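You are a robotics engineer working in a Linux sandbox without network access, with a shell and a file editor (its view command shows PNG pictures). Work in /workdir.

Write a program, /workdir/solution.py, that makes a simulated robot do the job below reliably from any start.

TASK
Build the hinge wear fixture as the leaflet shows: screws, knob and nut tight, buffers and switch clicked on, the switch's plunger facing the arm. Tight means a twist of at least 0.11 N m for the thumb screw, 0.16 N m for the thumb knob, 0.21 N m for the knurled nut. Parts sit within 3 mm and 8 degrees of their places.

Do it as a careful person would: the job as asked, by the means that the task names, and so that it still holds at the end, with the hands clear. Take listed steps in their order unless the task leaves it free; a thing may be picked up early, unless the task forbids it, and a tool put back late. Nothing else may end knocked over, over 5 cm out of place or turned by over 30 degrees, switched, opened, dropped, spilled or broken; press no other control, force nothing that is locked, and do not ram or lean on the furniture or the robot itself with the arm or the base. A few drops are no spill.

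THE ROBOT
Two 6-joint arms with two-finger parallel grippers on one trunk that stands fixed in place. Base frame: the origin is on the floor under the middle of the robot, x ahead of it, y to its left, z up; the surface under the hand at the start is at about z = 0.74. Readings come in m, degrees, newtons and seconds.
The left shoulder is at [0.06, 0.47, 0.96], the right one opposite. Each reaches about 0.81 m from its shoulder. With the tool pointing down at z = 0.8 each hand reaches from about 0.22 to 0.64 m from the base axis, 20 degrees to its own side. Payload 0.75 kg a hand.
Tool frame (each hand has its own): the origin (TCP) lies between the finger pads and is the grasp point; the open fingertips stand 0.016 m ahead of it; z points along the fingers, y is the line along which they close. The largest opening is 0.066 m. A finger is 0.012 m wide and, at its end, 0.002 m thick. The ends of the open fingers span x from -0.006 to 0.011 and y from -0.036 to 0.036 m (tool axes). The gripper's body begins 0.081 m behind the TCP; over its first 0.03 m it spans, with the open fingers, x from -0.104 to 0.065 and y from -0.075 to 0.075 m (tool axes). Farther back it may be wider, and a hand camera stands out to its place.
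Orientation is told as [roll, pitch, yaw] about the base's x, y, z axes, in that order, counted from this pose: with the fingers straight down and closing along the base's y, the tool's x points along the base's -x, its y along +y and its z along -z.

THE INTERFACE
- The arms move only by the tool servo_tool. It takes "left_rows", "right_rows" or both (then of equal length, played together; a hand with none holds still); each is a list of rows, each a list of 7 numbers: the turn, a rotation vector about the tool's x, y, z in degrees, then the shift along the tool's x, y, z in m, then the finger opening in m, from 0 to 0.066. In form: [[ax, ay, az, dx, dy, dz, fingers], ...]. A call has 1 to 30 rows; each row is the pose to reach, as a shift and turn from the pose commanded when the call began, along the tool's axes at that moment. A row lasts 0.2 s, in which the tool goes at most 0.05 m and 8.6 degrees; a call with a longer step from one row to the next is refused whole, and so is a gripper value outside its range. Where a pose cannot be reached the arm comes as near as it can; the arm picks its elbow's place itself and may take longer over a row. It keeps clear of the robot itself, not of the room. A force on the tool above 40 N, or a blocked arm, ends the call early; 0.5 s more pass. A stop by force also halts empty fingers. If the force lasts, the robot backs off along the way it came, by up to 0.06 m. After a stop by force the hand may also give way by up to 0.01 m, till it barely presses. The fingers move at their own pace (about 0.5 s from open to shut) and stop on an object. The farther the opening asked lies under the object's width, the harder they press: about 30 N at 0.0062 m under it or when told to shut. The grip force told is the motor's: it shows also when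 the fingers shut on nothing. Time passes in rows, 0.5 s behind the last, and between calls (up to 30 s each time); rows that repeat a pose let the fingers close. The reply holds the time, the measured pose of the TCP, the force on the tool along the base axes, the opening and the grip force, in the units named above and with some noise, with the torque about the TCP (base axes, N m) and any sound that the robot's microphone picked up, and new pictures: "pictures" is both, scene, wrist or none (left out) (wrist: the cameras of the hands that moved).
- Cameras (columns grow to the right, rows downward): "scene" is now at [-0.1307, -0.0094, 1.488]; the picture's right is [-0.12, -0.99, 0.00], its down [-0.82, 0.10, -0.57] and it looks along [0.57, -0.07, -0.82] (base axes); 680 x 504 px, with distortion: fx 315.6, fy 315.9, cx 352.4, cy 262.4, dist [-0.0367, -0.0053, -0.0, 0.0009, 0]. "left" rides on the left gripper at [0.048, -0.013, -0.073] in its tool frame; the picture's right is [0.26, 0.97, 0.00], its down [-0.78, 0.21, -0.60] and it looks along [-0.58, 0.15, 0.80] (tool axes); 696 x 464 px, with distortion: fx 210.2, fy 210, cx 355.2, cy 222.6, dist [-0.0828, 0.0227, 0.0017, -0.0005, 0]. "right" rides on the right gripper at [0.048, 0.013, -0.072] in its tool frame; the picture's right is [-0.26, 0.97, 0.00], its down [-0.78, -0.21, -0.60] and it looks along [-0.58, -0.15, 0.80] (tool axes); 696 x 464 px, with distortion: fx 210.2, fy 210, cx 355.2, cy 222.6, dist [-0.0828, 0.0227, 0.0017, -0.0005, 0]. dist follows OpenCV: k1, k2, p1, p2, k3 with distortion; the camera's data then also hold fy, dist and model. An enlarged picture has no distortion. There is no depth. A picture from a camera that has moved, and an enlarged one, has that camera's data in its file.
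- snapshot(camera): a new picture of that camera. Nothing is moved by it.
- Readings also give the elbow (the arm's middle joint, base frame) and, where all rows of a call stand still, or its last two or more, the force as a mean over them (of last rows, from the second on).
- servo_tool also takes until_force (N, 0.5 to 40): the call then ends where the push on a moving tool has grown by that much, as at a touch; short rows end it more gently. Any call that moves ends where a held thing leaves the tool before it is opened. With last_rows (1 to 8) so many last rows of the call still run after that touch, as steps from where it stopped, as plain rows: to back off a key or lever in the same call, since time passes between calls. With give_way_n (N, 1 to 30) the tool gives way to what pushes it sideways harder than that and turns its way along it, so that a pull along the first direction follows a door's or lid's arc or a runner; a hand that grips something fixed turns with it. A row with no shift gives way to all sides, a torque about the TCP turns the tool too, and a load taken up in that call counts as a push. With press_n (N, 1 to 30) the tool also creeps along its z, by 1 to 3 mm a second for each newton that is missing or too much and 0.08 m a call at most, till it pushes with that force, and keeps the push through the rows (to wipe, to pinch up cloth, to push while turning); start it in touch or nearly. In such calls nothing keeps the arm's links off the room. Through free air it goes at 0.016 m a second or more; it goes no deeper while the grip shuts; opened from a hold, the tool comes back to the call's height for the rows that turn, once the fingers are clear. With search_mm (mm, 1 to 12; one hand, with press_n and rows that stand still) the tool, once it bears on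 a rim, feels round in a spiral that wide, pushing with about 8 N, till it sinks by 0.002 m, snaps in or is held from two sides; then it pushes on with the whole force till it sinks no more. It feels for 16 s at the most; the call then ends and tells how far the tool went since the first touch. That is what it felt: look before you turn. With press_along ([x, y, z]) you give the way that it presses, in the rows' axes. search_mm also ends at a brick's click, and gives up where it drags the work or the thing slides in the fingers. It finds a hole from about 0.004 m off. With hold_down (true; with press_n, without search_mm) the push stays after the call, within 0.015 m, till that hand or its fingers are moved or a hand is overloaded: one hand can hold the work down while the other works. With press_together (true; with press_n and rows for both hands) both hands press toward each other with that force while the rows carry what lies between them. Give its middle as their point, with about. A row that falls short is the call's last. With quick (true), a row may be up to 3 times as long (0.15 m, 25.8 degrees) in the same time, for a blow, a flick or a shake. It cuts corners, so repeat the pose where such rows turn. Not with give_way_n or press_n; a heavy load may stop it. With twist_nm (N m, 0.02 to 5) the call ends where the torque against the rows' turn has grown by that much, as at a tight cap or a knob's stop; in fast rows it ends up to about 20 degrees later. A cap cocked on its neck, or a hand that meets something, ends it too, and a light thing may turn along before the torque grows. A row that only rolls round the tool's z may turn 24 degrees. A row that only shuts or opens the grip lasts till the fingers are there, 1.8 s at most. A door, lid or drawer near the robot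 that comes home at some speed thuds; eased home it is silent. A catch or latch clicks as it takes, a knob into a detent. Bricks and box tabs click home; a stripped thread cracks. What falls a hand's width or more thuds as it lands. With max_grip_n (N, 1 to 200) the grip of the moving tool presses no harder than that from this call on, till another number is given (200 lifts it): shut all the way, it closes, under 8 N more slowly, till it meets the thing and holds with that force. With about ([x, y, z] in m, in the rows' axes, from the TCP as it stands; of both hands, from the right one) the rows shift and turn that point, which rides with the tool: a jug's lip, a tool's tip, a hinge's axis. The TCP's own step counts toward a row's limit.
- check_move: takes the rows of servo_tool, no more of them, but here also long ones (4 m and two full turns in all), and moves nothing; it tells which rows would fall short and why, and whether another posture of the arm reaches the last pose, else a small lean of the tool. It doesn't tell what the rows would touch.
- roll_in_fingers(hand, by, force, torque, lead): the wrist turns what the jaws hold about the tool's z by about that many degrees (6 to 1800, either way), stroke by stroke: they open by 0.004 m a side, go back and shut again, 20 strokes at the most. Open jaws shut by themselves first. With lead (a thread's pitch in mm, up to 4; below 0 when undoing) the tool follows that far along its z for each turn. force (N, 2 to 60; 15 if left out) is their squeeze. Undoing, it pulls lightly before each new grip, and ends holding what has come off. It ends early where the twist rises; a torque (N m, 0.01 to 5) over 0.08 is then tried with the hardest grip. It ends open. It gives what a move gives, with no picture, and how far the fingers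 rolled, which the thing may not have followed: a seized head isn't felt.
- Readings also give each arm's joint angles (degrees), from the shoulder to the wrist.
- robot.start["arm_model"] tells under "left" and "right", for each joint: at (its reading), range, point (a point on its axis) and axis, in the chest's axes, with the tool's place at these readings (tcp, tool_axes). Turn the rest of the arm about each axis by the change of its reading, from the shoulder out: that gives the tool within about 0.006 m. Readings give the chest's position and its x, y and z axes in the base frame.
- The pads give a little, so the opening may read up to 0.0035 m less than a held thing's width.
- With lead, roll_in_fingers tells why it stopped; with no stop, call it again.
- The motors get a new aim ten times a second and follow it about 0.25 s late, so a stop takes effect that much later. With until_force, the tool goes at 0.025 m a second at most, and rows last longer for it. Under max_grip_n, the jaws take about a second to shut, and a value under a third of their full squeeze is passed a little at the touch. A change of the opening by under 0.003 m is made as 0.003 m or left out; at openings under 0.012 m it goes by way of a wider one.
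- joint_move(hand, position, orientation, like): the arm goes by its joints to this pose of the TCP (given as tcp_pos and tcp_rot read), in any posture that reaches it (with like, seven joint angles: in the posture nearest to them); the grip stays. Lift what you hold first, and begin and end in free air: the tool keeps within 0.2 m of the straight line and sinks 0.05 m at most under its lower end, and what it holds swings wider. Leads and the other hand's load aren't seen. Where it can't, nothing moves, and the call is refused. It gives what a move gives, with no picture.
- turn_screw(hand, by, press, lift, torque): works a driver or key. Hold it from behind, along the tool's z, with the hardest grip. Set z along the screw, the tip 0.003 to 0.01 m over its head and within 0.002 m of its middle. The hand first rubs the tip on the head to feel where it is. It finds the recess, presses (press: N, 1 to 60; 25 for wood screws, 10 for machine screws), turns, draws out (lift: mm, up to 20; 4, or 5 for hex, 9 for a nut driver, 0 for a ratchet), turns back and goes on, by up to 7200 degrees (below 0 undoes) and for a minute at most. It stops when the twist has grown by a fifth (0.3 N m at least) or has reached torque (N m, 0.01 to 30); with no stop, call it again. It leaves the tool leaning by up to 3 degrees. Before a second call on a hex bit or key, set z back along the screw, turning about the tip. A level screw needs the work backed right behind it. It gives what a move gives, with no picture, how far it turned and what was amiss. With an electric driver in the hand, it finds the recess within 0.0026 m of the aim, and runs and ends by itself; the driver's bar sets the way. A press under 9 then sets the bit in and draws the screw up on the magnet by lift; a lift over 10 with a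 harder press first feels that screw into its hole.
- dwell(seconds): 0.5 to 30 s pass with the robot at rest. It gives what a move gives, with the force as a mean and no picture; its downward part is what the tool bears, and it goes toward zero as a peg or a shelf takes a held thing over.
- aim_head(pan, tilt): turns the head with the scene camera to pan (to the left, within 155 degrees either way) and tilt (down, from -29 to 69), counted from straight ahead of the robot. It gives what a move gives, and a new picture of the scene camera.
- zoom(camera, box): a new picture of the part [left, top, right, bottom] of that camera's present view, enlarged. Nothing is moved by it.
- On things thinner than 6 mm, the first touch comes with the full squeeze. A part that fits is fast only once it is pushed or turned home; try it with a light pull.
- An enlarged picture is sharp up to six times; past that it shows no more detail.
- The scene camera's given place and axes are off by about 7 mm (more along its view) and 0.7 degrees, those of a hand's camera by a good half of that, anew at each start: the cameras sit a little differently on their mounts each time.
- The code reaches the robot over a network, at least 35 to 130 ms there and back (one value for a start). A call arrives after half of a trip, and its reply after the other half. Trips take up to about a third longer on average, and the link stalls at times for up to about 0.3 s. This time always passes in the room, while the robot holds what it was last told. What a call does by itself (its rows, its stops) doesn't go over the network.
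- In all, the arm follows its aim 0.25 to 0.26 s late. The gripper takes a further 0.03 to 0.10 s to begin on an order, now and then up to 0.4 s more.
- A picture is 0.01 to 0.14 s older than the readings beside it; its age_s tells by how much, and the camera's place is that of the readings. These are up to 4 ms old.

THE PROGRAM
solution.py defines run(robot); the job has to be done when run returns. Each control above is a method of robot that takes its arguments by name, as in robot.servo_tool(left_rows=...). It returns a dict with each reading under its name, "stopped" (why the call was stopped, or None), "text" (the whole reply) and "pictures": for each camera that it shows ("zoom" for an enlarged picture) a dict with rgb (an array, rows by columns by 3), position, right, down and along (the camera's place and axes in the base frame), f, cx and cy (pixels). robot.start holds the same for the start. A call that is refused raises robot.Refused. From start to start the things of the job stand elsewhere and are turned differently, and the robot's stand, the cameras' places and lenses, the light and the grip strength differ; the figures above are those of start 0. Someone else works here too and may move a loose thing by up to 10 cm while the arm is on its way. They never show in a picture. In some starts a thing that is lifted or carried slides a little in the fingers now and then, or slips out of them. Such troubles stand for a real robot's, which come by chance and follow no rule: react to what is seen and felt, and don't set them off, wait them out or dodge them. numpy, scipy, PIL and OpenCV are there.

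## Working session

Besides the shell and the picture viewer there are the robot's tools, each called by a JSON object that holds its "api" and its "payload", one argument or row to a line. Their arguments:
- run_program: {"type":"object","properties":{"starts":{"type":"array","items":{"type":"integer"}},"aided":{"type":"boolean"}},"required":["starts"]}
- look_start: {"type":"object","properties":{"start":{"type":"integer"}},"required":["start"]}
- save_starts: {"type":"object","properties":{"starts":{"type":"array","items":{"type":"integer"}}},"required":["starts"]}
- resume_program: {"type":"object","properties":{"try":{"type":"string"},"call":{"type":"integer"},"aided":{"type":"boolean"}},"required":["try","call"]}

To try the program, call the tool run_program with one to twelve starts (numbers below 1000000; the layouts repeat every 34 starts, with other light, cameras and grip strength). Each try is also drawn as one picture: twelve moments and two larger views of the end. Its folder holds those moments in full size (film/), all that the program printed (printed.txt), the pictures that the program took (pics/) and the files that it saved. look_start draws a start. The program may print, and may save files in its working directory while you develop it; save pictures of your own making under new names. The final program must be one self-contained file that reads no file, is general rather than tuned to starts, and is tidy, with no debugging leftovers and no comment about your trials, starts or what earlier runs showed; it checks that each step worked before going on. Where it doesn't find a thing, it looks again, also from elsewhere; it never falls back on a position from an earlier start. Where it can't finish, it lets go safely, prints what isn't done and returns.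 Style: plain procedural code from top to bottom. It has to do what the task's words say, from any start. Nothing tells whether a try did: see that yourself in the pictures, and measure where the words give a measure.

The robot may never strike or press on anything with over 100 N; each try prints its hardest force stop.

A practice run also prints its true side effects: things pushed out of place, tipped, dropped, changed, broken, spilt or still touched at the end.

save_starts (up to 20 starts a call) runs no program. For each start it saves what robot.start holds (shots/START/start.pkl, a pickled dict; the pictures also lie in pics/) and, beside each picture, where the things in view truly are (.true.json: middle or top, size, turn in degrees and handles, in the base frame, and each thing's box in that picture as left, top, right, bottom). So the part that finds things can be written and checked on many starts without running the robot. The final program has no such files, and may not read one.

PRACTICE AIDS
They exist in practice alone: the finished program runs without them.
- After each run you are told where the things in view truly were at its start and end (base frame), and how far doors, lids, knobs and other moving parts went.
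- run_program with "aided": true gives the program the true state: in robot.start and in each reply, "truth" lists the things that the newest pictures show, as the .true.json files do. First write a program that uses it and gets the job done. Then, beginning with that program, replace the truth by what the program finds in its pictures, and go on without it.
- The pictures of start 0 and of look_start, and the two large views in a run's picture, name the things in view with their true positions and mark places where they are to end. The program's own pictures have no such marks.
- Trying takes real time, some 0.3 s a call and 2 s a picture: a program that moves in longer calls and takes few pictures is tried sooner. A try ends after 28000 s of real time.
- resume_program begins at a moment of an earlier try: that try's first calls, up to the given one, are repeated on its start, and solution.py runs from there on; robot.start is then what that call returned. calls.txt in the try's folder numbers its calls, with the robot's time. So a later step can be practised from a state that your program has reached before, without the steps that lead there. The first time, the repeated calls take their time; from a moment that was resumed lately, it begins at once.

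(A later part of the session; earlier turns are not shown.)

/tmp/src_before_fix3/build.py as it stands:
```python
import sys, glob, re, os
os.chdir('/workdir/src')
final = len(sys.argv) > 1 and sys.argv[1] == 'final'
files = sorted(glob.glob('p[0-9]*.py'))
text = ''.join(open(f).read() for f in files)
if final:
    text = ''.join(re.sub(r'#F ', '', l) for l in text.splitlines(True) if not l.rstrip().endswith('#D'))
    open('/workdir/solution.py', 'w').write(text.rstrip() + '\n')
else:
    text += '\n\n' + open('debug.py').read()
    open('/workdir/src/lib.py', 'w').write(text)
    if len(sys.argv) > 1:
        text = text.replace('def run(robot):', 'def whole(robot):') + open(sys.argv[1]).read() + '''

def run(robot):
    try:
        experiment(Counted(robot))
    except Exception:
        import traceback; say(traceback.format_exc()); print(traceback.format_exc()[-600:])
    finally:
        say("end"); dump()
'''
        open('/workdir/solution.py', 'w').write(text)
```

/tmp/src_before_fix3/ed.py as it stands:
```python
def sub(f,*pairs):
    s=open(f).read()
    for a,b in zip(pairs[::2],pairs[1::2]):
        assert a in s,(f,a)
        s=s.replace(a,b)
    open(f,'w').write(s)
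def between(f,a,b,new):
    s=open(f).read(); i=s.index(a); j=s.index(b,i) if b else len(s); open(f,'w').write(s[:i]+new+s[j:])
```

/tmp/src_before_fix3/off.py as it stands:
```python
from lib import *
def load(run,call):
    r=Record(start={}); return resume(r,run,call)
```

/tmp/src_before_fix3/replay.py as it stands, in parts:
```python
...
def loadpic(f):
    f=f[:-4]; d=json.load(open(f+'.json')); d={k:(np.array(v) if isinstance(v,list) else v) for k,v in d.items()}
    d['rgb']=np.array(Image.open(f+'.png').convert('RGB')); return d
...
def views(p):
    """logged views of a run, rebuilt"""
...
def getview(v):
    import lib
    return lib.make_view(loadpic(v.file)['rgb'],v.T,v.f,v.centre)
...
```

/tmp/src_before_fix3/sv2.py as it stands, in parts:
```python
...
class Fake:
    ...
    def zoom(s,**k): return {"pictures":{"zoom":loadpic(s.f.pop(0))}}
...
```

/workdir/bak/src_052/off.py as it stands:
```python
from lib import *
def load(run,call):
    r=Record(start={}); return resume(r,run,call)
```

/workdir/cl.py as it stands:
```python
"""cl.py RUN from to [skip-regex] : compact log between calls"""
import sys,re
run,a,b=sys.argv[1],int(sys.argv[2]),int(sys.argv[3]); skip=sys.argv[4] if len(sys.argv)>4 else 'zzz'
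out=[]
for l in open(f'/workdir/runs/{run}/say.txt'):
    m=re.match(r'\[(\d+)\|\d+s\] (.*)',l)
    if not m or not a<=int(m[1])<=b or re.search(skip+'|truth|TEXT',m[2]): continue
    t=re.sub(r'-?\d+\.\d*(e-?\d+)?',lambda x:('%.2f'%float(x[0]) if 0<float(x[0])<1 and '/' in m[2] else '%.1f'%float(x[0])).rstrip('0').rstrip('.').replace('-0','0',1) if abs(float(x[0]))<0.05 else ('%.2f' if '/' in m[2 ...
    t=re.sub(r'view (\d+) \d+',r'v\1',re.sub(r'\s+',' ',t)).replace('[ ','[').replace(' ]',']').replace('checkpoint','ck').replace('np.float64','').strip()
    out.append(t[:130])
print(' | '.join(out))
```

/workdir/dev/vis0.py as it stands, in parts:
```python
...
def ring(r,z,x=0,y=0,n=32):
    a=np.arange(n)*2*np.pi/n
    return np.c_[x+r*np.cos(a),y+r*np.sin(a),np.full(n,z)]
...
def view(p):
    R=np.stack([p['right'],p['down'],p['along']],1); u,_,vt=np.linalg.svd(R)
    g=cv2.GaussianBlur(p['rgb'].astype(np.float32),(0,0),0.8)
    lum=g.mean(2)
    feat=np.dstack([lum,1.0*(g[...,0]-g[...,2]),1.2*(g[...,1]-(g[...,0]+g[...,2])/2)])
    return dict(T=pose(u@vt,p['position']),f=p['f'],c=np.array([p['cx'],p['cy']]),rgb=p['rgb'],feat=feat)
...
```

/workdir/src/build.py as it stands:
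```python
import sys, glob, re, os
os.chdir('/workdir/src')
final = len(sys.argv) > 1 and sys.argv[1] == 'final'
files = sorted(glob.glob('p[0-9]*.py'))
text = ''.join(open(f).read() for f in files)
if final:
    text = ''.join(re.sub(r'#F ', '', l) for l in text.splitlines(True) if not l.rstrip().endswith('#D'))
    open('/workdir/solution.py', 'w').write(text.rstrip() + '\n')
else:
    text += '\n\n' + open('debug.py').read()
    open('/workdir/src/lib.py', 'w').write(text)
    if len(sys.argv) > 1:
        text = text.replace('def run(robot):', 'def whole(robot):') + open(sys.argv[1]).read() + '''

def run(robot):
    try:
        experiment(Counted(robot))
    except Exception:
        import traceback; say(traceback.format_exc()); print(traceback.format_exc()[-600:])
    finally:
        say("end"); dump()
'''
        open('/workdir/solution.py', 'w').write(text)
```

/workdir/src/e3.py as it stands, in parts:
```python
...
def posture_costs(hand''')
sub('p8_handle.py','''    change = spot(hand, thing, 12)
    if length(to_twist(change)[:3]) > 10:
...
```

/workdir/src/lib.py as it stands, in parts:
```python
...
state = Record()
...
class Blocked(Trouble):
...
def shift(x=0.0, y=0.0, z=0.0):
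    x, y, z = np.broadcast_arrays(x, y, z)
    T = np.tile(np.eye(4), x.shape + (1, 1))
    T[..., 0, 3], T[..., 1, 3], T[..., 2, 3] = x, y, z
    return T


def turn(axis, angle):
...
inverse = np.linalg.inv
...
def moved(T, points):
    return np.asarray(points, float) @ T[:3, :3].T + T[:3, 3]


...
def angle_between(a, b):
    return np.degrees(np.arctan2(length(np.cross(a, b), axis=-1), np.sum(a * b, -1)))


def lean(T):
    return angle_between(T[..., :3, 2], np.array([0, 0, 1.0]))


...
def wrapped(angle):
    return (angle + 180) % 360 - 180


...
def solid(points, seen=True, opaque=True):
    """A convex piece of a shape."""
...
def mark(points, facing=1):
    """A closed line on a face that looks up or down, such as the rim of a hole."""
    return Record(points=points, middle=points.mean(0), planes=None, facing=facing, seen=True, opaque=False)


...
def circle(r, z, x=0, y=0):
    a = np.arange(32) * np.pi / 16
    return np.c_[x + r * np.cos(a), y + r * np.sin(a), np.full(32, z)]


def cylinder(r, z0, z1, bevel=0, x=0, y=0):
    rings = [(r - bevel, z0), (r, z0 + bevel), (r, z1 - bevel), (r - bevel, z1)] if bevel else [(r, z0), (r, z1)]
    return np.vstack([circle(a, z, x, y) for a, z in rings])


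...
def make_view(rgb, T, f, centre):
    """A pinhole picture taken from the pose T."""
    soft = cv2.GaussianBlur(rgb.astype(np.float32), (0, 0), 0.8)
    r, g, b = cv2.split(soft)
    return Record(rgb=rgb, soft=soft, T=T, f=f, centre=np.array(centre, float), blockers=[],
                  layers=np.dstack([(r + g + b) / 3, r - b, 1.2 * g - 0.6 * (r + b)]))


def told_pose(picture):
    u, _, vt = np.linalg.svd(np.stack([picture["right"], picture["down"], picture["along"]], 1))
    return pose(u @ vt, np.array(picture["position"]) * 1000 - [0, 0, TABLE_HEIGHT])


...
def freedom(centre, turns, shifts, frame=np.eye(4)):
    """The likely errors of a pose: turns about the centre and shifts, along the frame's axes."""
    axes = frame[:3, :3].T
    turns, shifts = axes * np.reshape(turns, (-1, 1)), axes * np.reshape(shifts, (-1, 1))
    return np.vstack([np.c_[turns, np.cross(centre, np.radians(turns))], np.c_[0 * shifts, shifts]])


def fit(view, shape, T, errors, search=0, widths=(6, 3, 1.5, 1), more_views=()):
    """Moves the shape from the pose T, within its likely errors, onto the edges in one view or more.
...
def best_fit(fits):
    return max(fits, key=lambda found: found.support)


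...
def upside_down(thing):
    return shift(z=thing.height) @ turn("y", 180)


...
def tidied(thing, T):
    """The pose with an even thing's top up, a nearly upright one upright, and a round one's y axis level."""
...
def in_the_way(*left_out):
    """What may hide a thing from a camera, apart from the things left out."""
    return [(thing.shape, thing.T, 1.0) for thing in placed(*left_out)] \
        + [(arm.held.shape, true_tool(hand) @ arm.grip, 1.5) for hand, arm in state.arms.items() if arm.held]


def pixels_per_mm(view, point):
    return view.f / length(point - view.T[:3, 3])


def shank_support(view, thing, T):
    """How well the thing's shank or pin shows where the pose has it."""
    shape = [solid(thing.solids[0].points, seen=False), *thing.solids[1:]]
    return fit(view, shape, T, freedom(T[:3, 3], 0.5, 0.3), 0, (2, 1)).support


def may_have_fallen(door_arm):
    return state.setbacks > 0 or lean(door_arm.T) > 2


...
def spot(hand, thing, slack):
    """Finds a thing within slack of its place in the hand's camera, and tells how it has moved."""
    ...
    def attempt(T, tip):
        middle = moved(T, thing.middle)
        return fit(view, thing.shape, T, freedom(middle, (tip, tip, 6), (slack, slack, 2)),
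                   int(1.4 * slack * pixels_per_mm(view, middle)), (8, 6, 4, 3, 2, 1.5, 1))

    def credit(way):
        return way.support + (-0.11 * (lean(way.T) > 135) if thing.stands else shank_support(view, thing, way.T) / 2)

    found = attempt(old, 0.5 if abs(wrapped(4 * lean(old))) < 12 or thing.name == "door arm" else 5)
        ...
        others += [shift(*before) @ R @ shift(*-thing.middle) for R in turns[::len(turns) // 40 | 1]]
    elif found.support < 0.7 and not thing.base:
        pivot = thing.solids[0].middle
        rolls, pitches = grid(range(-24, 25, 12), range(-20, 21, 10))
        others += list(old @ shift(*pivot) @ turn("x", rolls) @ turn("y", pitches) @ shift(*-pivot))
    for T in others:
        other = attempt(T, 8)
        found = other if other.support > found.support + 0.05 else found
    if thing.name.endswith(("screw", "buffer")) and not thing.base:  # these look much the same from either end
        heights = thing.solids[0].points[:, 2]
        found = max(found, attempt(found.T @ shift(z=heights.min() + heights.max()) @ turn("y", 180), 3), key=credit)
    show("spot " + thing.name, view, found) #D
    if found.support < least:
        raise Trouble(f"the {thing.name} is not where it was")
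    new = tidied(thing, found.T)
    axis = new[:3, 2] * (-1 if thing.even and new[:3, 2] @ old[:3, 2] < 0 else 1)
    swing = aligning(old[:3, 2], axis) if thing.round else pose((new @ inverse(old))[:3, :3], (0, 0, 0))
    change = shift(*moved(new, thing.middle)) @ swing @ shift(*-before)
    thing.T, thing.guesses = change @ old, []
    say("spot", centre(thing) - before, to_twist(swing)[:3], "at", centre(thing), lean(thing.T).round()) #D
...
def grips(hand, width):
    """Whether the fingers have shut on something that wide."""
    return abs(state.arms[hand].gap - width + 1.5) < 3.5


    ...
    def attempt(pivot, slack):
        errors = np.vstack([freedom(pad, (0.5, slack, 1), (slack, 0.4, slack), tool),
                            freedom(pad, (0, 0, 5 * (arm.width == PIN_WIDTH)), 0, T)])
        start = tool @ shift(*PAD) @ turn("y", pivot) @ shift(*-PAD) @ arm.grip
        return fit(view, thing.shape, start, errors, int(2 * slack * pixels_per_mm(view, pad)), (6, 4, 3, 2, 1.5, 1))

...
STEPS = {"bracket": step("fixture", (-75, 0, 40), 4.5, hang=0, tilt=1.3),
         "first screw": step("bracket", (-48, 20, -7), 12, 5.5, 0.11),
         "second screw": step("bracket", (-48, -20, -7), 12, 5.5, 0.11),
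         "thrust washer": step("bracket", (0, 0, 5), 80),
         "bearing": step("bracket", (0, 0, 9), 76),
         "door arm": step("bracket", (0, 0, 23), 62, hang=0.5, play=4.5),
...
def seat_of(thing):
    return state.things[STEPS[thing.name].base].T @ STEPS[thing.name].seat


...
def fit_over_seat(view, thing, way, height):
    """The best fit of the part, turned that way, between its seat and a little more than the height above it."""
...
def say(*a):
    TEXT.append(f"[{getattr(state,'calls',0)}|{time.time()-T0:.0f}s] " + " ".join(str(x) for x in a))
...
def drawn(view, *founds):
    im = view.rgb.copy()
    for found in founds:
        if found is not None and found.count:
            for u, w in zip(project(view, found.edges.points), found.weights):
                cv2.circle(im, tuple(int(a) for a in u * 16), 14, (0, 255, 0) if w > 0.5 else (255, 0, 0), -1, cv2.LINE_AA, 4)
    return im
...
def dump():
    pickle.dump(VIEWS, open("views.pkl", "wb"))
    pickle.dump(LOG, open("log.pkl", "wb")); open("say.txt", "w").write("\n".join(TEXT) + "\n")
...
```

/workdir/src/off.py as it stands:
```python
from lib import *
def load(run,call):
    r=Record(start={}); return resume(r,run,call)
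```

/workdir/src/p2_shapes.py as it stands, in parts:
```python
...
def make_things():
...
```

View /tmp/m.png

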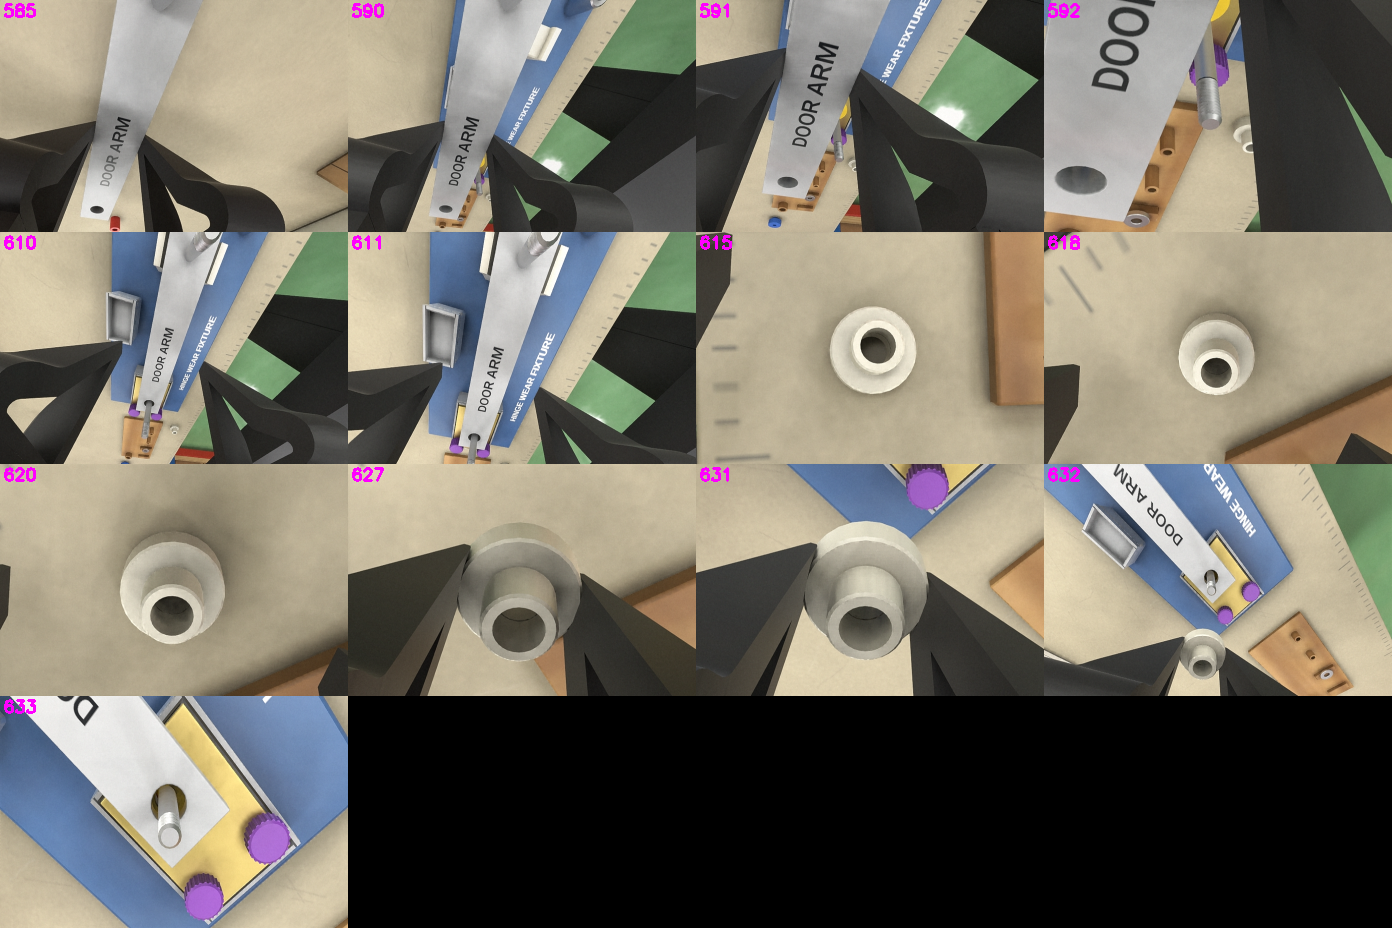

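```bash
cd /workdir/src; python build.py; cat > t.py <<'E'
from off import *
import replay, glob, os, multiprocessing as mp, pickle
things=make_things()
def both(view,th,T,slack=3):
    r=[]
    for S in (T,T@upside_down(th)):
        m=moved(S,th.middle); tip=0.5 if abs(wrapped(4*lean(S)))<12 else 5
        f=fit(view,th.shape,S,freedom(m,(tip,tip,6),(slack,slack,2)),int(1.4*slack*pixels_per_mm(view,m)),(8,6,4,3,2,1.5,1))
        r+=[f.support,f.count,f.strength]
    return r
def one(run):
    cv2.setNumThreads(1)
    out=[]
    try: V=replay.views(run)
    except Exception as e: return out
    for v in V:
        kind,_,name=v.name.partition(' ')
        if kind=='spot' and name in ('bush','knob','nut','first buffer','second buffer'):
            T=v.found[0]; th=things[name]
            if T is None or moved(T,th.middle)[2]>35: continue
            out.append((run,v.call,name.split()[-1],round(float(lean(T))),*both(replay.getview(v),th,tidied(th,T))))
    return out
if __name__=='__main__':
    runs=[os.path.basename(d) for p in ('040','041','042','043','044','046','051') for d in sorted(glob.glob(f'/workdir/runs/{p}_*'))]
    with mp.Pool(2) as p: R=sum(p.map(one,runs),[])
    pickle.dump(R,open('/tmp/ends.pkl','wb'))
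    for name in ('bush','knob','nut','buffer'):
        for lo,hi in ((0,45),(45,135),(135,181)):
            A=np.array([r[4:] for r in R if r[2]==name and lo<=r[3]<hi])
            if len(A):
                print(name,lo,len(A),'own',np.percentile(A[:,0],(0,10,50,100)).round(2),'other',np.percentile(A[:,3],(0,50,90,100)).round(2),'count',np.median(A[:,1]),np.median(A[:,4]),
                  'merit diff',np.percentile(A[:,1]*(A[:,0]-.6)-A[:,4]*(A[:,3]-.6),(0,5,50,100)).round())
    for r in R:
        if r[2]=='bush' and (r[3]>135 or r[7]>r[4]-0.15): print(r[0],r[1:4],np.round(r[4:],2))
    print('start 32')
    d='/workdir/runs/052_start32'
    fs=sorted(glob.glob(d+'/pics/*zoom.png'),key=lambda f:int(os.path.basename(f).split('_')[0]))
    Z=[int(x.split()[0]) for x in open(d+'/calls.txt') if x.split()[3:4]==['zoom']]
    F=dict(zip(Z[::-1],fs[::-1])); th=things['bush']
    for call,px in ((615,(364,230)),(618,(344,282)),(620,(344,304))):
        p=replay.loadpic(F[call]); view=make_view(p['rgb'],told_pose(p),p['f'],(p['cx'],p['cy']))
        ray=view.T[:3,:3]@np.r_[(np.array(px)-view.centre)/view.f,1]; P=view.T[:3,3]+ray*(18.6-view.T[2,3])/ray[2]
        T=shift(P[0],P[1],0)@upside_down(th); m=moved(T,th.middle)
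        f=fit(view,th.shape,T,freedom(m,(3,3,6),(3,3,8)),20,(8,6,4,3,2,1.5,1)); Image.fromarray(drawn(view,f)).save(f'/tmp/b{call}.png')
        print(call,f.support,f.count,lean(f.T),np.round(both(view,th,f.T),2),np.round(both(view,th,f.T,12),2))
E
time python t.py
```

```text
bush 0 95 own [0.81 0.91 0.98 1.  ] other [0.11 0.19 0.64 0.67] count 294.0 361.0 merit diff [ 66.  69. 218. 339.]
bush 45 2 own [0.66 0.67 0.71 0.76] other [0.19 0.25 0.29 0.3 ] count 143.0 126.0 merit diff [57. 57. 60. 64.]
bush 135 2 own [0.74 0.75 0.78 0.82] other [0.28 0.28 0.28 0.28] count 365.0 342.0 merit diff [149. 152. 176. 203.]
knob 0 102 own [0.86 0.89 0.94 0.98] other [0.21 0.59 0.61 0.63] count 380.5 534.0 merit diff [ 99. 119. 133. 315.]
nut 0 104 own [0.77 0.81 0.9  0.98] other [0.18 0.52 0.6  0.68] count 349.0 485.5 merit diff [ 66. 101. 124. 336.]
buffer 0 207 own [0.   0.85 0.9  1.  ] other [0.   0.85 0.85 0.86] count 333.0 296.0 merit diff [-28.   4.  29.  88.]
buffer 45 3 own [0.92 0.93 0.94 1.  ] other [0.75 0.82 0.84 0.85] count 352.0 307.0 merit diff [28. 30. 43. 45.]
buffer 135 4 own [0.84 0.84 0.84 0.85] other [0.77 0.83 0.85 0.85] count 299.5 346.5 merit diff [-14. -14.  -4.  13.]
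051_start70 (794, 'bush', 179) [  0.82 394.     0.65   0.28 361.     0.23]
051_start70 (796, 'bush', 179) [  0.74 336.     0.6    0.28 323.     0.25]
start 32
615 0.7694369973190348 373 178.90839504988756 [  0.77 373.     0.63   0.84 257.     0.68] [  0.77 373.     0.63   0.84 257.     0.68]
618 0.8193548387096774 310 177.0070014080038 [  0.82 312.     0.67   0.82 216.     0.66] [  0.82 312.     0.67   0.82 216.     0.66]
620 0.8407960199004975 402 177.00601321916858 [  0.84 405.     0.65   0.19 329.     0.17] [  0.84 405.     0.65   0.75 299.     0.59]
real	0m42.457s
user	1m19.554s
sys	0m3.632s
```

```bash
cd /workdir; python - <<'E'
import cv2,numpy as np
ims=[cv2.imread(f'/tmp/b{c}.png')[70:400,190:520] for c in (615,618,620)]
cv2.imwrite('/tmp/a.png',cv2.resize(np.hstack(ims),None,fx=1.4,fy=1.4))
E
python cl.py 051_start70 788 850 'settle|down '; grep -n "spot bush\|hold bush" runs/051_start70/say.txt
```

```text
v98 seat fixture 0.98/322 | fixture [0.1 -0.2 0.1] [-0.1 0 0] | v99 check door arm 0.97/427 | check door arm [0.1 0.1 -0.3 -0.2 0 -0.2] | ck put door arm 790 | ck mounted door arm 790 | route bush left [540.0 390.7 12.0] tilt 50.0 40.0 grip [0 0 10.0] costs [1.6 1.1 15.2] | v100 spot bush 0.83/397 | spot [-0.4 -0.5 0.3] [0 0 0] at [506.9 374.1 9.3] 180.0 | v101 spot bush 0.74/336 | spot [-0.2 -0.3 0.2] [0 0 0] at [506.7 373.8 9.5] 180.0 | v102 hold bush 0.97/185 | hold gap 21.3 turn [0 -1.3 0.1] shift [0.2 0.1 -1.0] | slipped? 0.8 0.8 | v103 hold bush 0.79/183 | hold gap 21.3 turn [0.1 0.4 -0.3] shift [-0.1 0 0.3] | route bush left final tilt 40.0 50.0 grip [0 0 17.0] costs [1.0 6.0 0] | v104 spot bush 0.75/132 | spot [-0.5 0.2 -1.8] [0.1 0 -0.3] at [539.3 401.2 10.2] 90.0 | v105 spot bush 0.67/154 | spot [0 0.2 -0.1] [0.1 0 0] at [539.3 401.4 10.1] 90.0 |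 v106 hold bush 0.86/143 | hold gap 21.1 turn [-0.1 -1.5 0.3] shift [0.8 0.1 -1.5] | ck fetched bush 821 | lookout 0 40 from vertical 50.0 cost 2.4 | slipped? 0.8 0.8 | v107 hold bush 0.76/143 | hold gap 21.1 turn [0 -0.1 0.1] shift [-0.1 0 0.1] | v108 seat fixture 0.96/53 | fixture [-0.1 0.6 0] [0 0 0.1] | v109 seat bracket 0.91/170 | base [0.5 0.1 -0.9] strain 1.0
481:[794|2224s] view 100 794 spot bush 0.83/397
483:[796|2226s] view 101 796 spot bush 0.74/336
486:[801|2233s] view 102 801 hold bush 0.97/185
489:[804|2240s] view 103 804 hold bush 0.79/183
493:[814|2257s] view 104 814 spot bush 0.75/132
495:[816|2263s] view 105 816 spot bush 0.67/154
498:[821|2271s] view 106 821 hold bush 0.86/143
503:[825|2282s] view 107 825 hold bush 0.76/143
```

View /tmp/a.png

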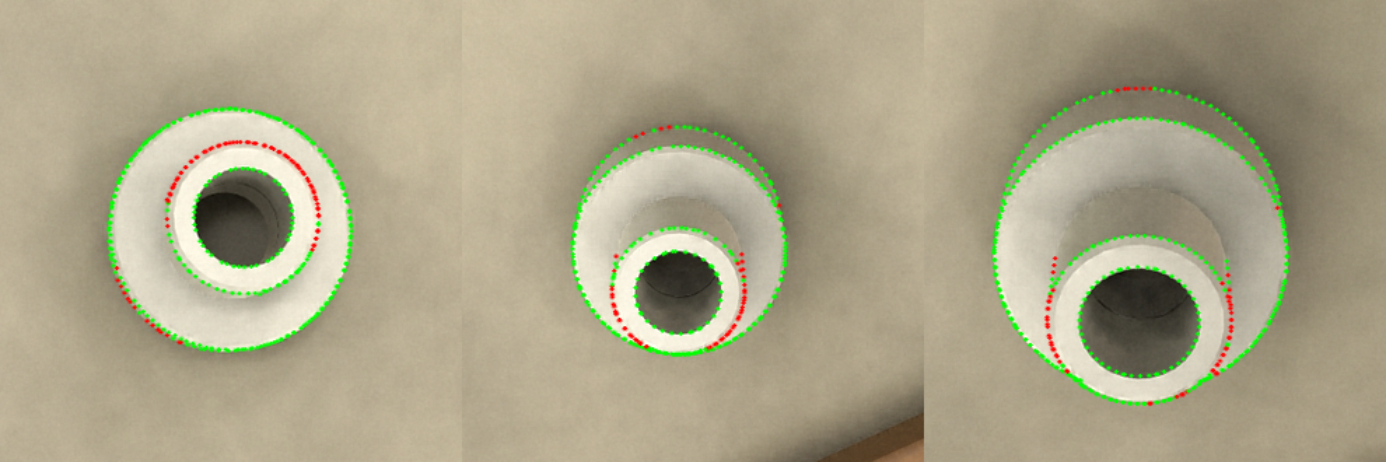

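```bash
cd /workdir/src; cat > t2.py <<'E'
from off import *
import replay, glob, os, multiprocessing as mp, pickle
things=make_things()
R=pickle.load(open('/tmp/ends.pkl','rb'))
for name in ('bush','knob','nut'):
    A=np.array([r[4:] for r in R if r[2]==name and r[3]<45])
    print('spot',name,'own-other',np.sort(A[:,0]-A[:,3])[:6].round(2), 'ratio', np.sort(A[:,0]*A[:,1]/(A[:,3]*A[:,4]))[:4].round(2))
def over(view,th,seat,way,height):
    errors = freedom(moved(seat, th.grips[0].point * [0, 0, 1]), 1, (0.7, 0.7, 3))
    fits = [fit(view, th.shape, shift(z=z) @ seat @ way, errors, 0, (8, 6, 4, 3, 2, 1.5, 1)) for z in range(0, int(height) + 13, 3)]
    for f in fits: f.support *= min(f.count / 60, 1)
    f=best_fit(fits); return [f.support,f.count,(inverse(seat)@f.T@inverse(way))[2,3]]
def one(run):
    cv2.setNumThreads(1); out=[]
    try: V=replay.views(run); cks=sorted(int(os.path.basename(f)[3:-4]) for f in glob.glob(f'/workdir/runs/{run}/ck_*.pkl'))
    except Exception as e: return out
    for v in V:
        kind,_,name=v.name.partition(' ')
        if kind=='check' and name in ('bush','knob','nut'):
            later=[c for c in cks if c>=v.call]
            if not later: continue
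            TH=load(run,later[0]); th=TH[name]
            if th.base is None: continue
            view=replay.getview(v); view.blockers+=in_the_way(th); seat=seat_of(th); h=STEPS[name].hang
            out.append((run,v.call,name,*over(view,th,seat,np.eye(4),h),*over(view,th,seat,upside_down(th),h)))
    return out
if __name__=='__main__':
    runs=[os.path.basename(d) for p in ('044','046','051') for d in sorted(glob.glob(f'/workdir/runs/{p}_*'))]
    with mp.Pool(2) as p: C=sum(p.map(one,runs),[])
    for name in ('bush','knob','nut'):
        A=np.array([r[3:] for r in C if r[2]==name])
        print('check',name,len(A),'own',np.percentile(A[:,0],(0,10,50,100)).round(2),'other',np.percentile(A[:,3],(0,50,90,100)).round(2),'diff',np.sort(A[:,0]-A[:,3])[:8].round(2))
    for r in sorted([r for r in C if r[2]=='bush'],key=lambda r:r[3]-r[6])[:6]: print(r[:3],np.round(r[3:],2))
    d='/workdir/runs/052_start32'
    fs=sorted(glob.glob(d+'/pics/*zoom.png'),key=lambda f:int(os.path.basename(f).split('_')[0]))
    Z=[int(x.split()[0]) for x in open(d+'/calls.txt') if x.split()[3:4]==['zoom']]
    F=dict(zip(Z[::-1],fs[::-1])); th=things['bush']; ims=[]
    for call,px in ((740,(350,306)),(757,(356,238))):
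        p=replay.loadpic(F[call]); view=make_view(p['rgb'],told_pose(p),p['f'],(p['cx'],p['cy']))
        best=None
        for dx,dy in product(range(-30,31,15),range(-60,31,15)):
            ray=view.T[:3,:3]@np.r_[(np.array(px)+[dx,dy]-view.centre)/view.f,1]; P=view.T[:3,3]+ray*(93.6-view.T[2,3])/ray[2]
            T=shift(P[0],P[1],75)@upside_down(th); m=moved(T,th.middle)
            f=fit(view,th.shape,T,freedom(m,(3,3,6),(3,3,8)),0,(8,6,4,3,2,1.5,1)); best=f if best is None or f.strength>best.strength else best
        seat=best.T@upside_down(th)@shift(z=-11); view.blockers.append(([solid(cylinder(4,0,61,1))],seat,1.0))
        print(call,best.support,np.round(over(view,th,seat,np.eye(4),10.5)+over(view,th,seat,upside_down(th),10.5),2)); ims.append(drawn(view,best))
    Image.fromarray(np.hstack(ims)).save('/tmp/a.png')
E
time python t2.py
```

```text
spot bush own-other [0.32 0.33 0.33 0.33 0.34 0.34] ratio [1.03 1.04 1.05 1.05]
spot knob own-other [0.31 0.31 0.32 0.32 0.32 0.32] ratio [1.08 1.08 1.09 1.1 ]
spot nut own-other [0.26 0.27 0.27 0.28 0.28 0.28] ratio [1.   1.01 1.03 1.06]
check bush 56 own [0.72 0.84 0.95 1.  ] other [0.4  0.64 0.68 0.72] diff [0.22 0.23 0.23 0.23 0.25 0.25 0.25 0.25]
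check knob 64 own [0.82 0.88 0.92 0.95] other [0.49 0.58 0.6  0.61] diff [0.3  0.3  0.3  0.31 0.31 0.31 0.32 0.32]
check nut 76 own [0.47 0.86 0.91 0.98] other [0.23 0.58 0.62 0.69] diff [0.16 0.2  0.24 0.27 0.28 0.28 0.29 0.29]
('051_start70', 856, 'bush') [  0.79 121.     0.88   0.56 167.    11.42]
('051_start74', 757, 'bush') [  0.82 167.    10.23   0.59 239.    21.  ]
('051_start68', 733, 'bush') [  0.84 175.     8.46   0.61 251.    19.  ]
('046_start63', 708, 'bush') [  0.85 164.     8.43   0.61 238.    19.08]
('051_start72', 855, 'bush') [  0.92 179.     5.2    0.67 258.    16.01]
('044_start30', 922, 'bush') [  0.86 174.     9.49   0.61 248.    20.  ]
740 0.7097791798107256 [  0.99 157.     0.42   0.88 216.    10.79]
757 0.702928870292887 [  0.99 121.     0.56   0.85 162.    10.3 ]
real	1m31.255s
user	2m55.832s
sys	0m0.597s
```

View /tmp/a.png

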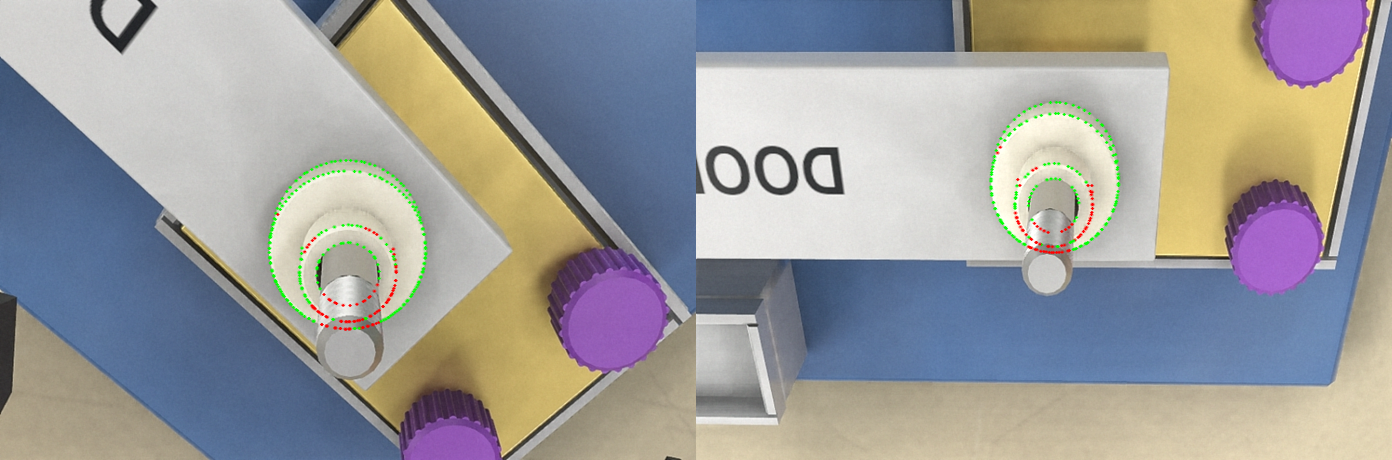

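```bash
cd /workdir/src; sed -n '/^def ring_shape/,/^def rectangle/p;/^def make_thing(/,/^def make_things/p' p2_shapes.py; sed -n '/^def check_seat/,/^def tighten/p' p9_job.py; cat x12.py; sed -n '/things += \[make_ring("thrust/,$p' p2_shapes.py
```

```text
def ring_shape(r, low, high, bore, hub=0):
    """A ring, perhaps on a narrower hub that goes down to z = 0."""
    shape = [solid(cylinder(r, low, high)), mark(circle(r, high)), mark(circle(bore, high)), mark(circle(r, low), -1)]
    if hub:
        return shape + [solid(cylinder(hub, 0.3, low + 0.5)), mark(circle(hub, 0.3), -1), mark(circle(bore, 0.3), -1)]
    return shape + [mark(circle(bore, low), -1)]


def rectangle(x0, x1, y, z, facing=1):
def make_thing(name, colours, shape, grips=(), is_round=False, even=False, spare_grips=()):
    """A thing of the job. The first colour is that of its first piece, the last one that of the others.

    An even thing has two like ends. The spare grips are for when it does not lie level.
    """
    solids = [piece for piece in shape if piece.planes is not None]
    bounds = [(piece.points.min(0), piece.points.max(0)) for piece in solids]
    cloud = np.vstack([filled([a[0], b[0], a[1], b[1], a[2]], [a[0], b[0], a[1], b[1], b[2]], 12) for a, b in bounds])
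    return Record(name=name, colours=colours.split(), shape=shape, solids=solids, grips=grips, spare_grips=spare_grips,
                  width=grips[0].width if grips else 0, round=is_round, even=even, stands="screw" not in name,
                  cloud=cloud, middle=(cloud.min(0) + cloud.max(0)) / 2, height=cloud[:, 2].max(),
                  T=None, base=None, guesses=[], sought_at=[])


def round_grips(width, heights):
    return [grip_at((0, 0, z), width, 5 * k) for k, z in enumerate(heights)]


def make_ring(name, colour, r, height, grip_heights, bore=4.55, hub=0, hub_height=0):
    shape = ring_shape(r, hub_height + 0.3, height - 0.3, bore, hub)
    ring = make_thing(name, colour, shape, round_grips(2 * r, grip_heights), True, even=not hub)
    ring.height = height
    return ring


def make_things():
def check_seat(hand, thing, height):
    """Sees that the part sits on its seat, or at most by the height above it.

    The first look is from where the hand is, if one is given; in doubt, it looks from other sides too.
    """
    looks = []
    while len(looks) < 3:
        if looks or not hand:
            map_room()
            tools, costs = leaning_tools([moved(thing.T, [0, 0, thing.height])], FULL_OPENING, 10, 45)
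            hand, tool = cheapest(tools, costs + state.chance.uniform(0, 12, costs.shape))
            bring_over(hand, tool)
        set_opening(hand, FULL_OPENING)
        sight_fixture(hand, centre(thing))
        seat = seat_of(thing)
        view = hand_view(hand, moved(thing.T, thing.cloud), 14)
        view.blockers += in_the_way(thing)
        found = fit_over_seat(view, thing, np.eye(4), height)
        if found.support < 0.85 and thing.round and not thing.even:
            upturned = fit_over_seat(view, thing, upside_down(thing), height)
            found = upturned if upturned.support > found.support + 0.12 else found
        show("check " + thing.name, view, found) #D
        off = to_twist(inverse(seat) @ found.T)
        say("check", thing.name, off) #D
        if found.support > 0.45 and sits(thing, found.T, height):
            thing.T = seat @ (shift(z=off[5] * (off[5] > 2.3)) if thing.round else turn("z", off[2]))
            return
        looks.append(found)
    if best_fit(looks).support > 0.55:
        thing.T = best_fit(looks).T
    else:
        thing.T = thing.base = None
    raise Trouble(f"the {thing.name} does not sit on its seat")


def tighten(thing):
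def experiment(robot):
    whole(robot)
    things += [make_ring("thrust washer", "copper/wood", 13, 4, (3, 7)), make_ring("top washer", "grey", 11, 4, (3, 7)),
               make_ring("bush", "grey", 12, 18.6, (17, 10), hub=7, hub_height=10.7)]
    return {thing.name: thing for thing in things}
```

```bash
cd /workdir/src; cat > e4.py <<'E'
from ed import *
sub('p2_shapes.py',
'''        return shape + [solid(cylinder(hub, 0.3, low + 0.5)), mark(circle(hub, 0.3), -1), mark(circle(bore, 0.3), -1)]
''','''        return shape + [solid(cylinder(hub, 0.3, low + 0.5)), *(mark(circle(a, 0.3), -1) for a in (hub - 0.6, bore))]
''',
'''                  T=None, base=None, guesses=[], sought_at=[])''','''                  upturned_weight=0.88, T=None, base=None, guesses=[], sought_at=[])''',
'''    ring.height = height
''','''    ring.height, ring.upturned_weight = height, 1.22
''')
sub('p8_handle.py',
'''def may_have_fallen(door_arm):''','''def weighed(thing, found):
    """The support of a fit, with allowance for the end of the thing whose edges are faint."""
    return found.support * (thing.upturned_weight if lean(found.T) > 135 else 1)


def end_for_end(view, thing, T):
    """The pose of a round thing turned over, so that it stays as high and its widest part looks the same."""
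    heights = thing.solids[0].points[:, 2]
    turned = T @ shift(z=heights.min() + heights.max()) @ turn("y", 180)
    sight, drop = moved(T, thing.middle) - view.T[:3, 3], moved(T, thing.middle) - moved(turned, thing.middle)
    return shift(*sight * drop[2] / sight[2]) @ turned


def may_have_fallen(door_arm):''',
'''        return way.support + (-0.11 * (lean(way.T) > 135) if thing.stands else shank_support(view, thing, way.T) / 2)
''','''        return weighed(thing, way) if thing.stands else way.support + shank_support(view, thing, way.T) / 2
''',
'''    if thing.name.endswith(("screw", "buffer")) and not thing.base:  # these look much the same from either end
        heights = thing.solids[0].points[:, 2]
        found = max(found, attempt(found.T @ shift(z=heights.min() + heights.max()) @ turn("y", 180), 3), key=credit)
''','''    if thing.round and not thing.even and not thing.base:
        found = max(found, attempt(end_for_end(view, thing, found.T), 3), key=credit)
''')
sub('p9_job.py',
'''        if found.support < 0.85 and thing.round and not thing.even:
            upturned = fit_over_seat(view, thing, upside_down(thing), height)
            found = upturned if upturned.support > found.support + 0.12 else found
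''','''        if thing.round and not thing.even:
            upturned = fit_over_seat(view, thing, upside_down(thing), height)
            found = upturned if weighed(thing, upturned) > found.support else found
''')
E
python e4.py; python build.py; cat > t.py <<'E'
from off import *
import lib, replay, glob, os, multiprocessing as mp, pickle
lib.show=lambda *a:None; lib.say=lambda *a:None
def try_spot(view,name,T,slack):
    state.things=make_things(); state.arms={}; state.setbacks=0; th=state.things[name]; out=[]
    lib.hand_view=lambda *a:view
    S=[]; w=lib.weighed
    for start in (T,end_for_end(view,th,T)):
        th.T=start; th.guesses=[start,end_for_end(view,th,start)]; view.blockers=[]; S=[]
        lib.weighed=lambda t,f:(S.append((round(float(lean(f.T))),round(float(f.support),2))),w(t,f))[1]
        try: spot('left',th,slack); out.append((angle_between(th.T[:3,2],T[:3,2]),sorted(S)))
        except Trouble: out.append((-1,S))
        lib.weighed=w
    return out
def one(run):
    cv2.setNumThreads(1); out=[]
    try: V=replay.views(run)
    except Exception as e: return out
    for k,v in enumerate(V):
        kind,_,name=v.name.partition(' ')
        if kind=='spot' and name.split()[-1] in ('bush','knob','nut','buffer'):
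            T=v.found[0]; th=make_things()[name]
            if T is None or moved(T,th.middle)[2]>35: continue
            if 'buffer' in name and lean(T)>150: T=T@upside_down(th)
            out.append((run,v.call,name.split()[-1],round(float(lean(T))),try_spot(replay.getview(v),name,tidied(th,T),3 if V[k-1].name==v.name else 12)))
    return out
if __name__=='__main__':
    d='/workdir/runs/052_start32'
    fs=sorted(glob.glob(d+'/pics/*zoom.png'),key=lambda f:int(os.path.basename(f).split('_')[0]))
    Z=[int(x.split()[0]) for x in open(d+'/calls.txt') if x.split()[3:4]==['zoom']]
    F=dict(zip(Z[::-1],fs[::-1])); th=make_things()['bush']
    for call,px in ((615,(364,230)),(618,(344,282)),(620,(344,304))):
        p=replay.loadpic(F[call]); view=make_view(p['rgb'],told_pose(p),p['f'],(p['cx'],p['cy']))
        ray=view.T[:3,:3]@np.r_[(np.array(px)-view.centre)/view.f,1]; P=view.T[:3,3]+ray*(18.6-view.T[2,3])/ray[2]
        T=shift(P[0],P[1],0)@upside_down(th); m=moved(T,th.middle)
        f=fit(view,th.shape,T,freedom(m,(3,3,6),(3,3,8)),20,(8,6,4,3,2,1.5,1))
        print(call,try_spot(view,'bush',f.T,12 if call<620 else 3),flush=True)
    runs=[os.path.basename(d) for p in ('046','051') for d in sorted(glob.glob(f'/workdir/runs/{p}_*'))]
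    with mp.Pool(2) as p: R=sum(p.map(one,runs,1),[])
    pickle.dump(R,open('/tmp/ends.pkl','wb'))
    for name in ('bush','knob','nut','buffer'):
        A=[r for r in R if r[2]==name]
        print(name,len(A),'ratios',np.sort([S[0][1]/max(S[1][1],.01) for r in A if r[3]<45 for _,S in r[4] if len(S)==2 and S[1][0]>135])[:8].round(2))
    for r in R:
        if r[3]>135 or any(not 0<=a<10 for a,_ in r[4]): print(r)
E
time python t.py
```

```text
615 [(np.float64(1.1509290887146009), [(4, 0.88), (179, 0.8)]), (np.float64(1.150929088451914), [(1, 0.84), (179, 0.8)])]
618 [(np.float64(2.9636945490584297), [(3, 0.83), (177, 0.82)]), (np.float64(2.9636945482726644), [(3, 0.81), (177, 0.83)])]
620 [(np.float64(2.8328006888570134), [(3, 0.76), (177, 0.78)]), (np.float64(2.83280068861213), [(3, 0.76), (177, 0.79)])]
bush 51 ratios [1.56 1.56 1.59 1.59 1.6  1.62 1.62 1.62]
knob 54 ratios [1.39 1.39 1.44 1.45 1.45 1.47 1.51 1.51]
nut 52 ratios [1.44 1.44 1.44 1.45 1.45 1.45 1.45 1.47]
buffer 109 ratios [0.   0.92 0.92 0.94 0.95 0.95 0.96 0.96]
('051_start70', 794, 'bush', 179, [(np.float64(2.107332588115285e-08), [(1, 0.59), (180, 0.88)]), (np.float64(4.147470971791331e-08), [(1, 0.58), (180, 0.88)])])
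('051_start70', 796, 'bush', 179, [(np.float64(1.0413244576872706e-08), [(6, 0.21), (180, 0.75)]), (np.float64(4.6216509442140195e-08), [(6, 0.21), (180, 0.73)])])
('051_start70', 816, 'bush', 90, [(np.float64(0.055254169194665234), [(85, 0.38), (90, 0.66)]), (-1, [(97, 0.53), (84, 0.34)])])
('051_start71', 108, 'buffer', 0, [(-1, [(0, 0.0), (180, 0.0)]), (-1, [(180, 0.0), (0, 0.0)])])
real	3m16.750s
user	6m29.460s
sys	0m0.482s
```

```bash
cd /workdir/src; python - <<'E'
s=open('t2.py').read()
a=s.index("R=pickle.load"); b=s.index("def over")
s=s[:a]+s[b:]
s=s.replace("name in ('bush','knob','nut'):\n            later","name.split()[-1] in ('bush','knob','nut','buffer','screw'):\n            later").replace("out.append((run,v.call,name,","out.append((run,v.call,name.split()[-1],")
s=s.replace("    for name in ('bush','knob','nut'):\n        A=np.array([r[3:]","    for name in ('bush','knob','nut','buffer','screw'):\n        A=np.array([r[3:]").replace("'diff',np.sort(A[:,0]-A[:,3])[:8]","'ratio',np.sort(A[:,0]/(A[:,3]+1e-6))[:10]")
s=s.replace("for r in sorted([r for r in C if r[2]=='bush'],key=lambda r:r[3]-r[6])[:6]","for r in sorted(C,key=lambda r:r[3]/(r[6]*things[{'buffer':'first buffer','screw':'first screw'}.get(r[2],r[2])].upturned_weight+1e-6))[:12]")
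open('t2.py','w').write(s)
E
time python t2.py
```

```text
check bush 56 own [0.72 0.84 0.95 1.  ] other [0.43 0.66 0.71 0.73] ratio [1.3  1.32 1.32 1.33 1.34 1.34 1.34 1.35 1.35 1.36]
check knob 64 own [0.82 0.88 0.92 0.95] other [0.51 0.59 0.61 0.62] ratio [1.49 1.51 1.51 1.51 1.52 1.52 1.52 1.52 1.53 1.53]
check nut 76 own [0.47 0.86 0.91 0.98] other [0.21 0.59 0.63 0.66] ratio [0.83 0.84 1.42 1.43 1.44 1.44 1.45 1.45 1.46 1.46]
check buffer 119 own [0.82 0.85 0.88 0.99] other [0.69 0.84 0.85 0.86] ratio [0.97 0.98 0.98 0.99 0.99 1.   1.   1.   1.01 1.01]
check screw 145 own [0.51 0.61 0.71 0.99] other [0.11 0.39 0.5  0.57] ratio [1.29 1.35 1.37 1.38 1.4  1.41 1.42 1.45 1.46 1.47]
('046_start58', 1490, 'nut') [  0.52 286.     3.86   0.63 399.     3.08]
('046_start58', 1546, 'nut') [  0.5  311.     3.82   0.59 436.     3.34]
('051_start77', 933, 'bush') [  0.94 159.     9.49   0.72 213.    19.79]
('051_start68', 733, 'bush') [  0.84 175.     8.46   0.64 244.    18.99]
('051_start79', 764, 'bush') [  0.91 171.     4.67   0.69 235.    15.2 ]
('046_start63', 708, 'bush') [  0.85 164.     8.43   0.64 229.    18.97]
('051_start79', 785, 'bush') [  0.97 165.    -1.1    0.73 226.     9.63]
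('051_start78', 700, 'bush') [  0.94 171.     8.58   0.7  236.    19.22]
('051_start72', 855, 'bush') [  0.92 179.     5.2    0.69 250.    15.92]
('051_start69', 1372, 'buffer') [  0.82 309.     1.55   0.84 269.    -1.48]
('051_start71', 699, 'bush') [  0.93 165.     4.97   0.69 228.    15.54]
('046_start54', 830, 'bush') [  0.93 165.     5.09   0.69 234.    15.98]
740 0.7133757961783439 [  0.99 157.     0.31   0.89 208.    10.75]
757 0.6991525423728814 [  0.99 121.     0.81   0.82 160.    10.42]
real	2m31.467s
user	4m48.163s
sys	0m0.864s
```

```bash
cd /workdir; grep -n "nut" runs/046_start58/say.txt | grep -v "truth\|route" | cut -c1-130 | head -50; cat runs/046_start58/printed.txt | head
```

```text
761:[1343|3147s] view 163 1343 spot nut 0.96/378
763:[1345|3149s] view 164 1345 spot nut 0.84/367
767:[1350|3155s] view 165 1350 hold nut 0.76/341
769:[1350|3155s] checkpoint fetched nut 1350
772:[1354|3165s] view 166 1354 hold nut 0.73/345
784:[1367|3221s] checkpoint on nut 1367
787:[1372|3230s] view 170 1372 check nut 0.96/427
788:[1372|3230s] check nut [-0.25 -0.58  0.22 -0.23  0.07  6.6 ]
789:[1372|3230s] checkpoint put nut 1372
791:[1378|3242s] view 171 1378 spot nut 0.86/352
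831:[1479|3986s] view 174 1479 check nut 0.94/249
832:[1479|3986s] check nut [-0.6  -0.24  0.3  -4.07 -0.09 -0.54]
835:[1484|3995s] view 176 1484 check nut 0.89/273
836:[1484|3995s] check nut [ 0.09 -0.51  0.2  -3.58  0.27 -1.83]
839:[1490|4009s] view 178 1490 check nut 0.53/286
840:[1490|4009s] check nut [ 0.05 -1.07 -0.17 -2.86  0.67  4.01]
842:[1496|4025s] view 179 1496 spot nut 0.91/296
856:[1534|4146s] view 181 1534 check nut 0.89/314
857:[1534|4146s] check nut [-0.15 -1.23 -0.06 -3.44 -1.44 -1.6 ]
860:[1541|4165s] view 183 1541 check nut 0.45/321
861:[1541|4165s] check nut [-0.14 -1.9  -0.25 -3.14  0.13  7.47]
864:[1546|4172s] view 185 1546 check nut 0.50/311
865:[1546|4172s] check nut [ 0.47 -1.07 -0.08 -2.62 -0.61  3.82]
866:[1546|4172s] SETBACK the nut does not sit on its seat
872:[1566|4207s] view 188 1566 check nut 0.71/242
873:[1566|4207s] check nut [ 0.37  0.94  0.05 -0.82 -0.3  -3.41]
875:[1571|4218s] view 189 1571 spot nut 0.89/304
892:[1611|4324s] view 191 1611 check nut 0.92/287
893:[1611|4324s] check nut [ 0.43 -1.21 -0.1  -3.35 -1.24 -1.71]
896:[1617|4336s] view 193 1617 check nut 0.83/280
897:[1617|4336s] check nut [-0.77  0.63  0.   -3.68 -1.02 -1.64]
900:[1622|4342s] view 195 1622 check nut 0.93/268
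901:[1622|4342s] check nut [-1.09  0.26 -0.16 -3.6  -0.96 -1.41]
902:[1622|4342s] SETBACK the nut does not sit on its seat
908:[1641|4373s] view 198 1641 check nut 0.85/273
909:[1641|4373s] check nut [-0.93  0.67  0.1  -3.5  -0.81 -1.4 ]
912:[1648|4384s] view 200 1648 check nut 0.93/244
913:[1648|4384s] check nut [-0.2  -0.29 -0.25 -2.75 -1.13 -1.15]
915:[1654|4395s] view 201 1654 spot nut 0.86/302
930:[1694|4523s] view 203 1694 check nut 0.89/292
931:[1694|4523s] check nut [-0.03 -1.14  0.04 -3.57 -1.52 -1.73]
934:[1700|4534s] view 205 1700 check nut 0.68/267
935:[1700|4534s] check nut [-0.56  2.14 -0.16 -3.57 -0.21 -2.55]
938:[1706|4544s] view 207 1706 check nut 0.95/274
939:[1706|4544s] check nut [ 0.57  0.21  0.08 -3.51 -0.85 -1.82]
940:[1706|4544s] SETBACK the nut does not sit on its seat
946:[1727|4580s] view 210 1727 check nut 0.89/265
947:[1727|4580s] check nut [-0.61  0.96 -0.03 -3.77 -0.95 -1.79]
950:[1735|4594s] view 212 1735 check nut 0.92/251
951:[1735|4594s] check nut [ 0.02 -0.25  0.2  -4.05 -0.79 -0.23]
Setback: the second screw does not sit on its seat
Setback: stopped in row 2 (left hand): the held thing left the tool; the commanded pose is now the measured one
Setback: the nut does not sit on its seat
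Setback: the nut does not sit on its seat
Setback: the nut does not sit on its seat
Setback: stopped in row 5 (left hand): the force on the tool passed its limit at 40 N (the readings are from after the stop); the commanded pose is now the measured one
Setback: stopped in row 5 (left hand): the held thing left the tool; the commanded pose is now the measured one
Setback: there is no way to take the nut to its place
Not done: nut, switch, first buffer, second buffer
```

```bash
cd /workdir/src; sed -i 's/ring.upturned_weight = height, 1.22/ring.upturned_weight = height, 1.25/' p2_shapes.py; F=$(python -c "import json;print(json.load(open('/workdir/runs/052_start32/pics/000_scene.json'))['f'])" 2>/dev/null || python -c "import json;print(json.load(open('/workdir/runs/052_start32/pics/000_scene.json')))"); echo $F; cat > x17.py <<E
def experiment(robot):
    if abs(robot.start["pictures"]["scene"]["f"] - $F) > 0.06:
        real_make, real_check = make_things, check_seat
        def fooled():
            things = real_make(); things["bush"].upturned_weight = 0.5; say("FORCED"); return things
        def honest(hand, thing, height):
            if thing.name == "bush": thing.upturned_weight = 1.25
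            return real_check(hand, thing, height)
        globals().update(make_things=fooled, check_seat=honest)
    whole(robot)
E
python build.py x17.py; python -m py_compile ../solution.py
```

```text
316.0
```

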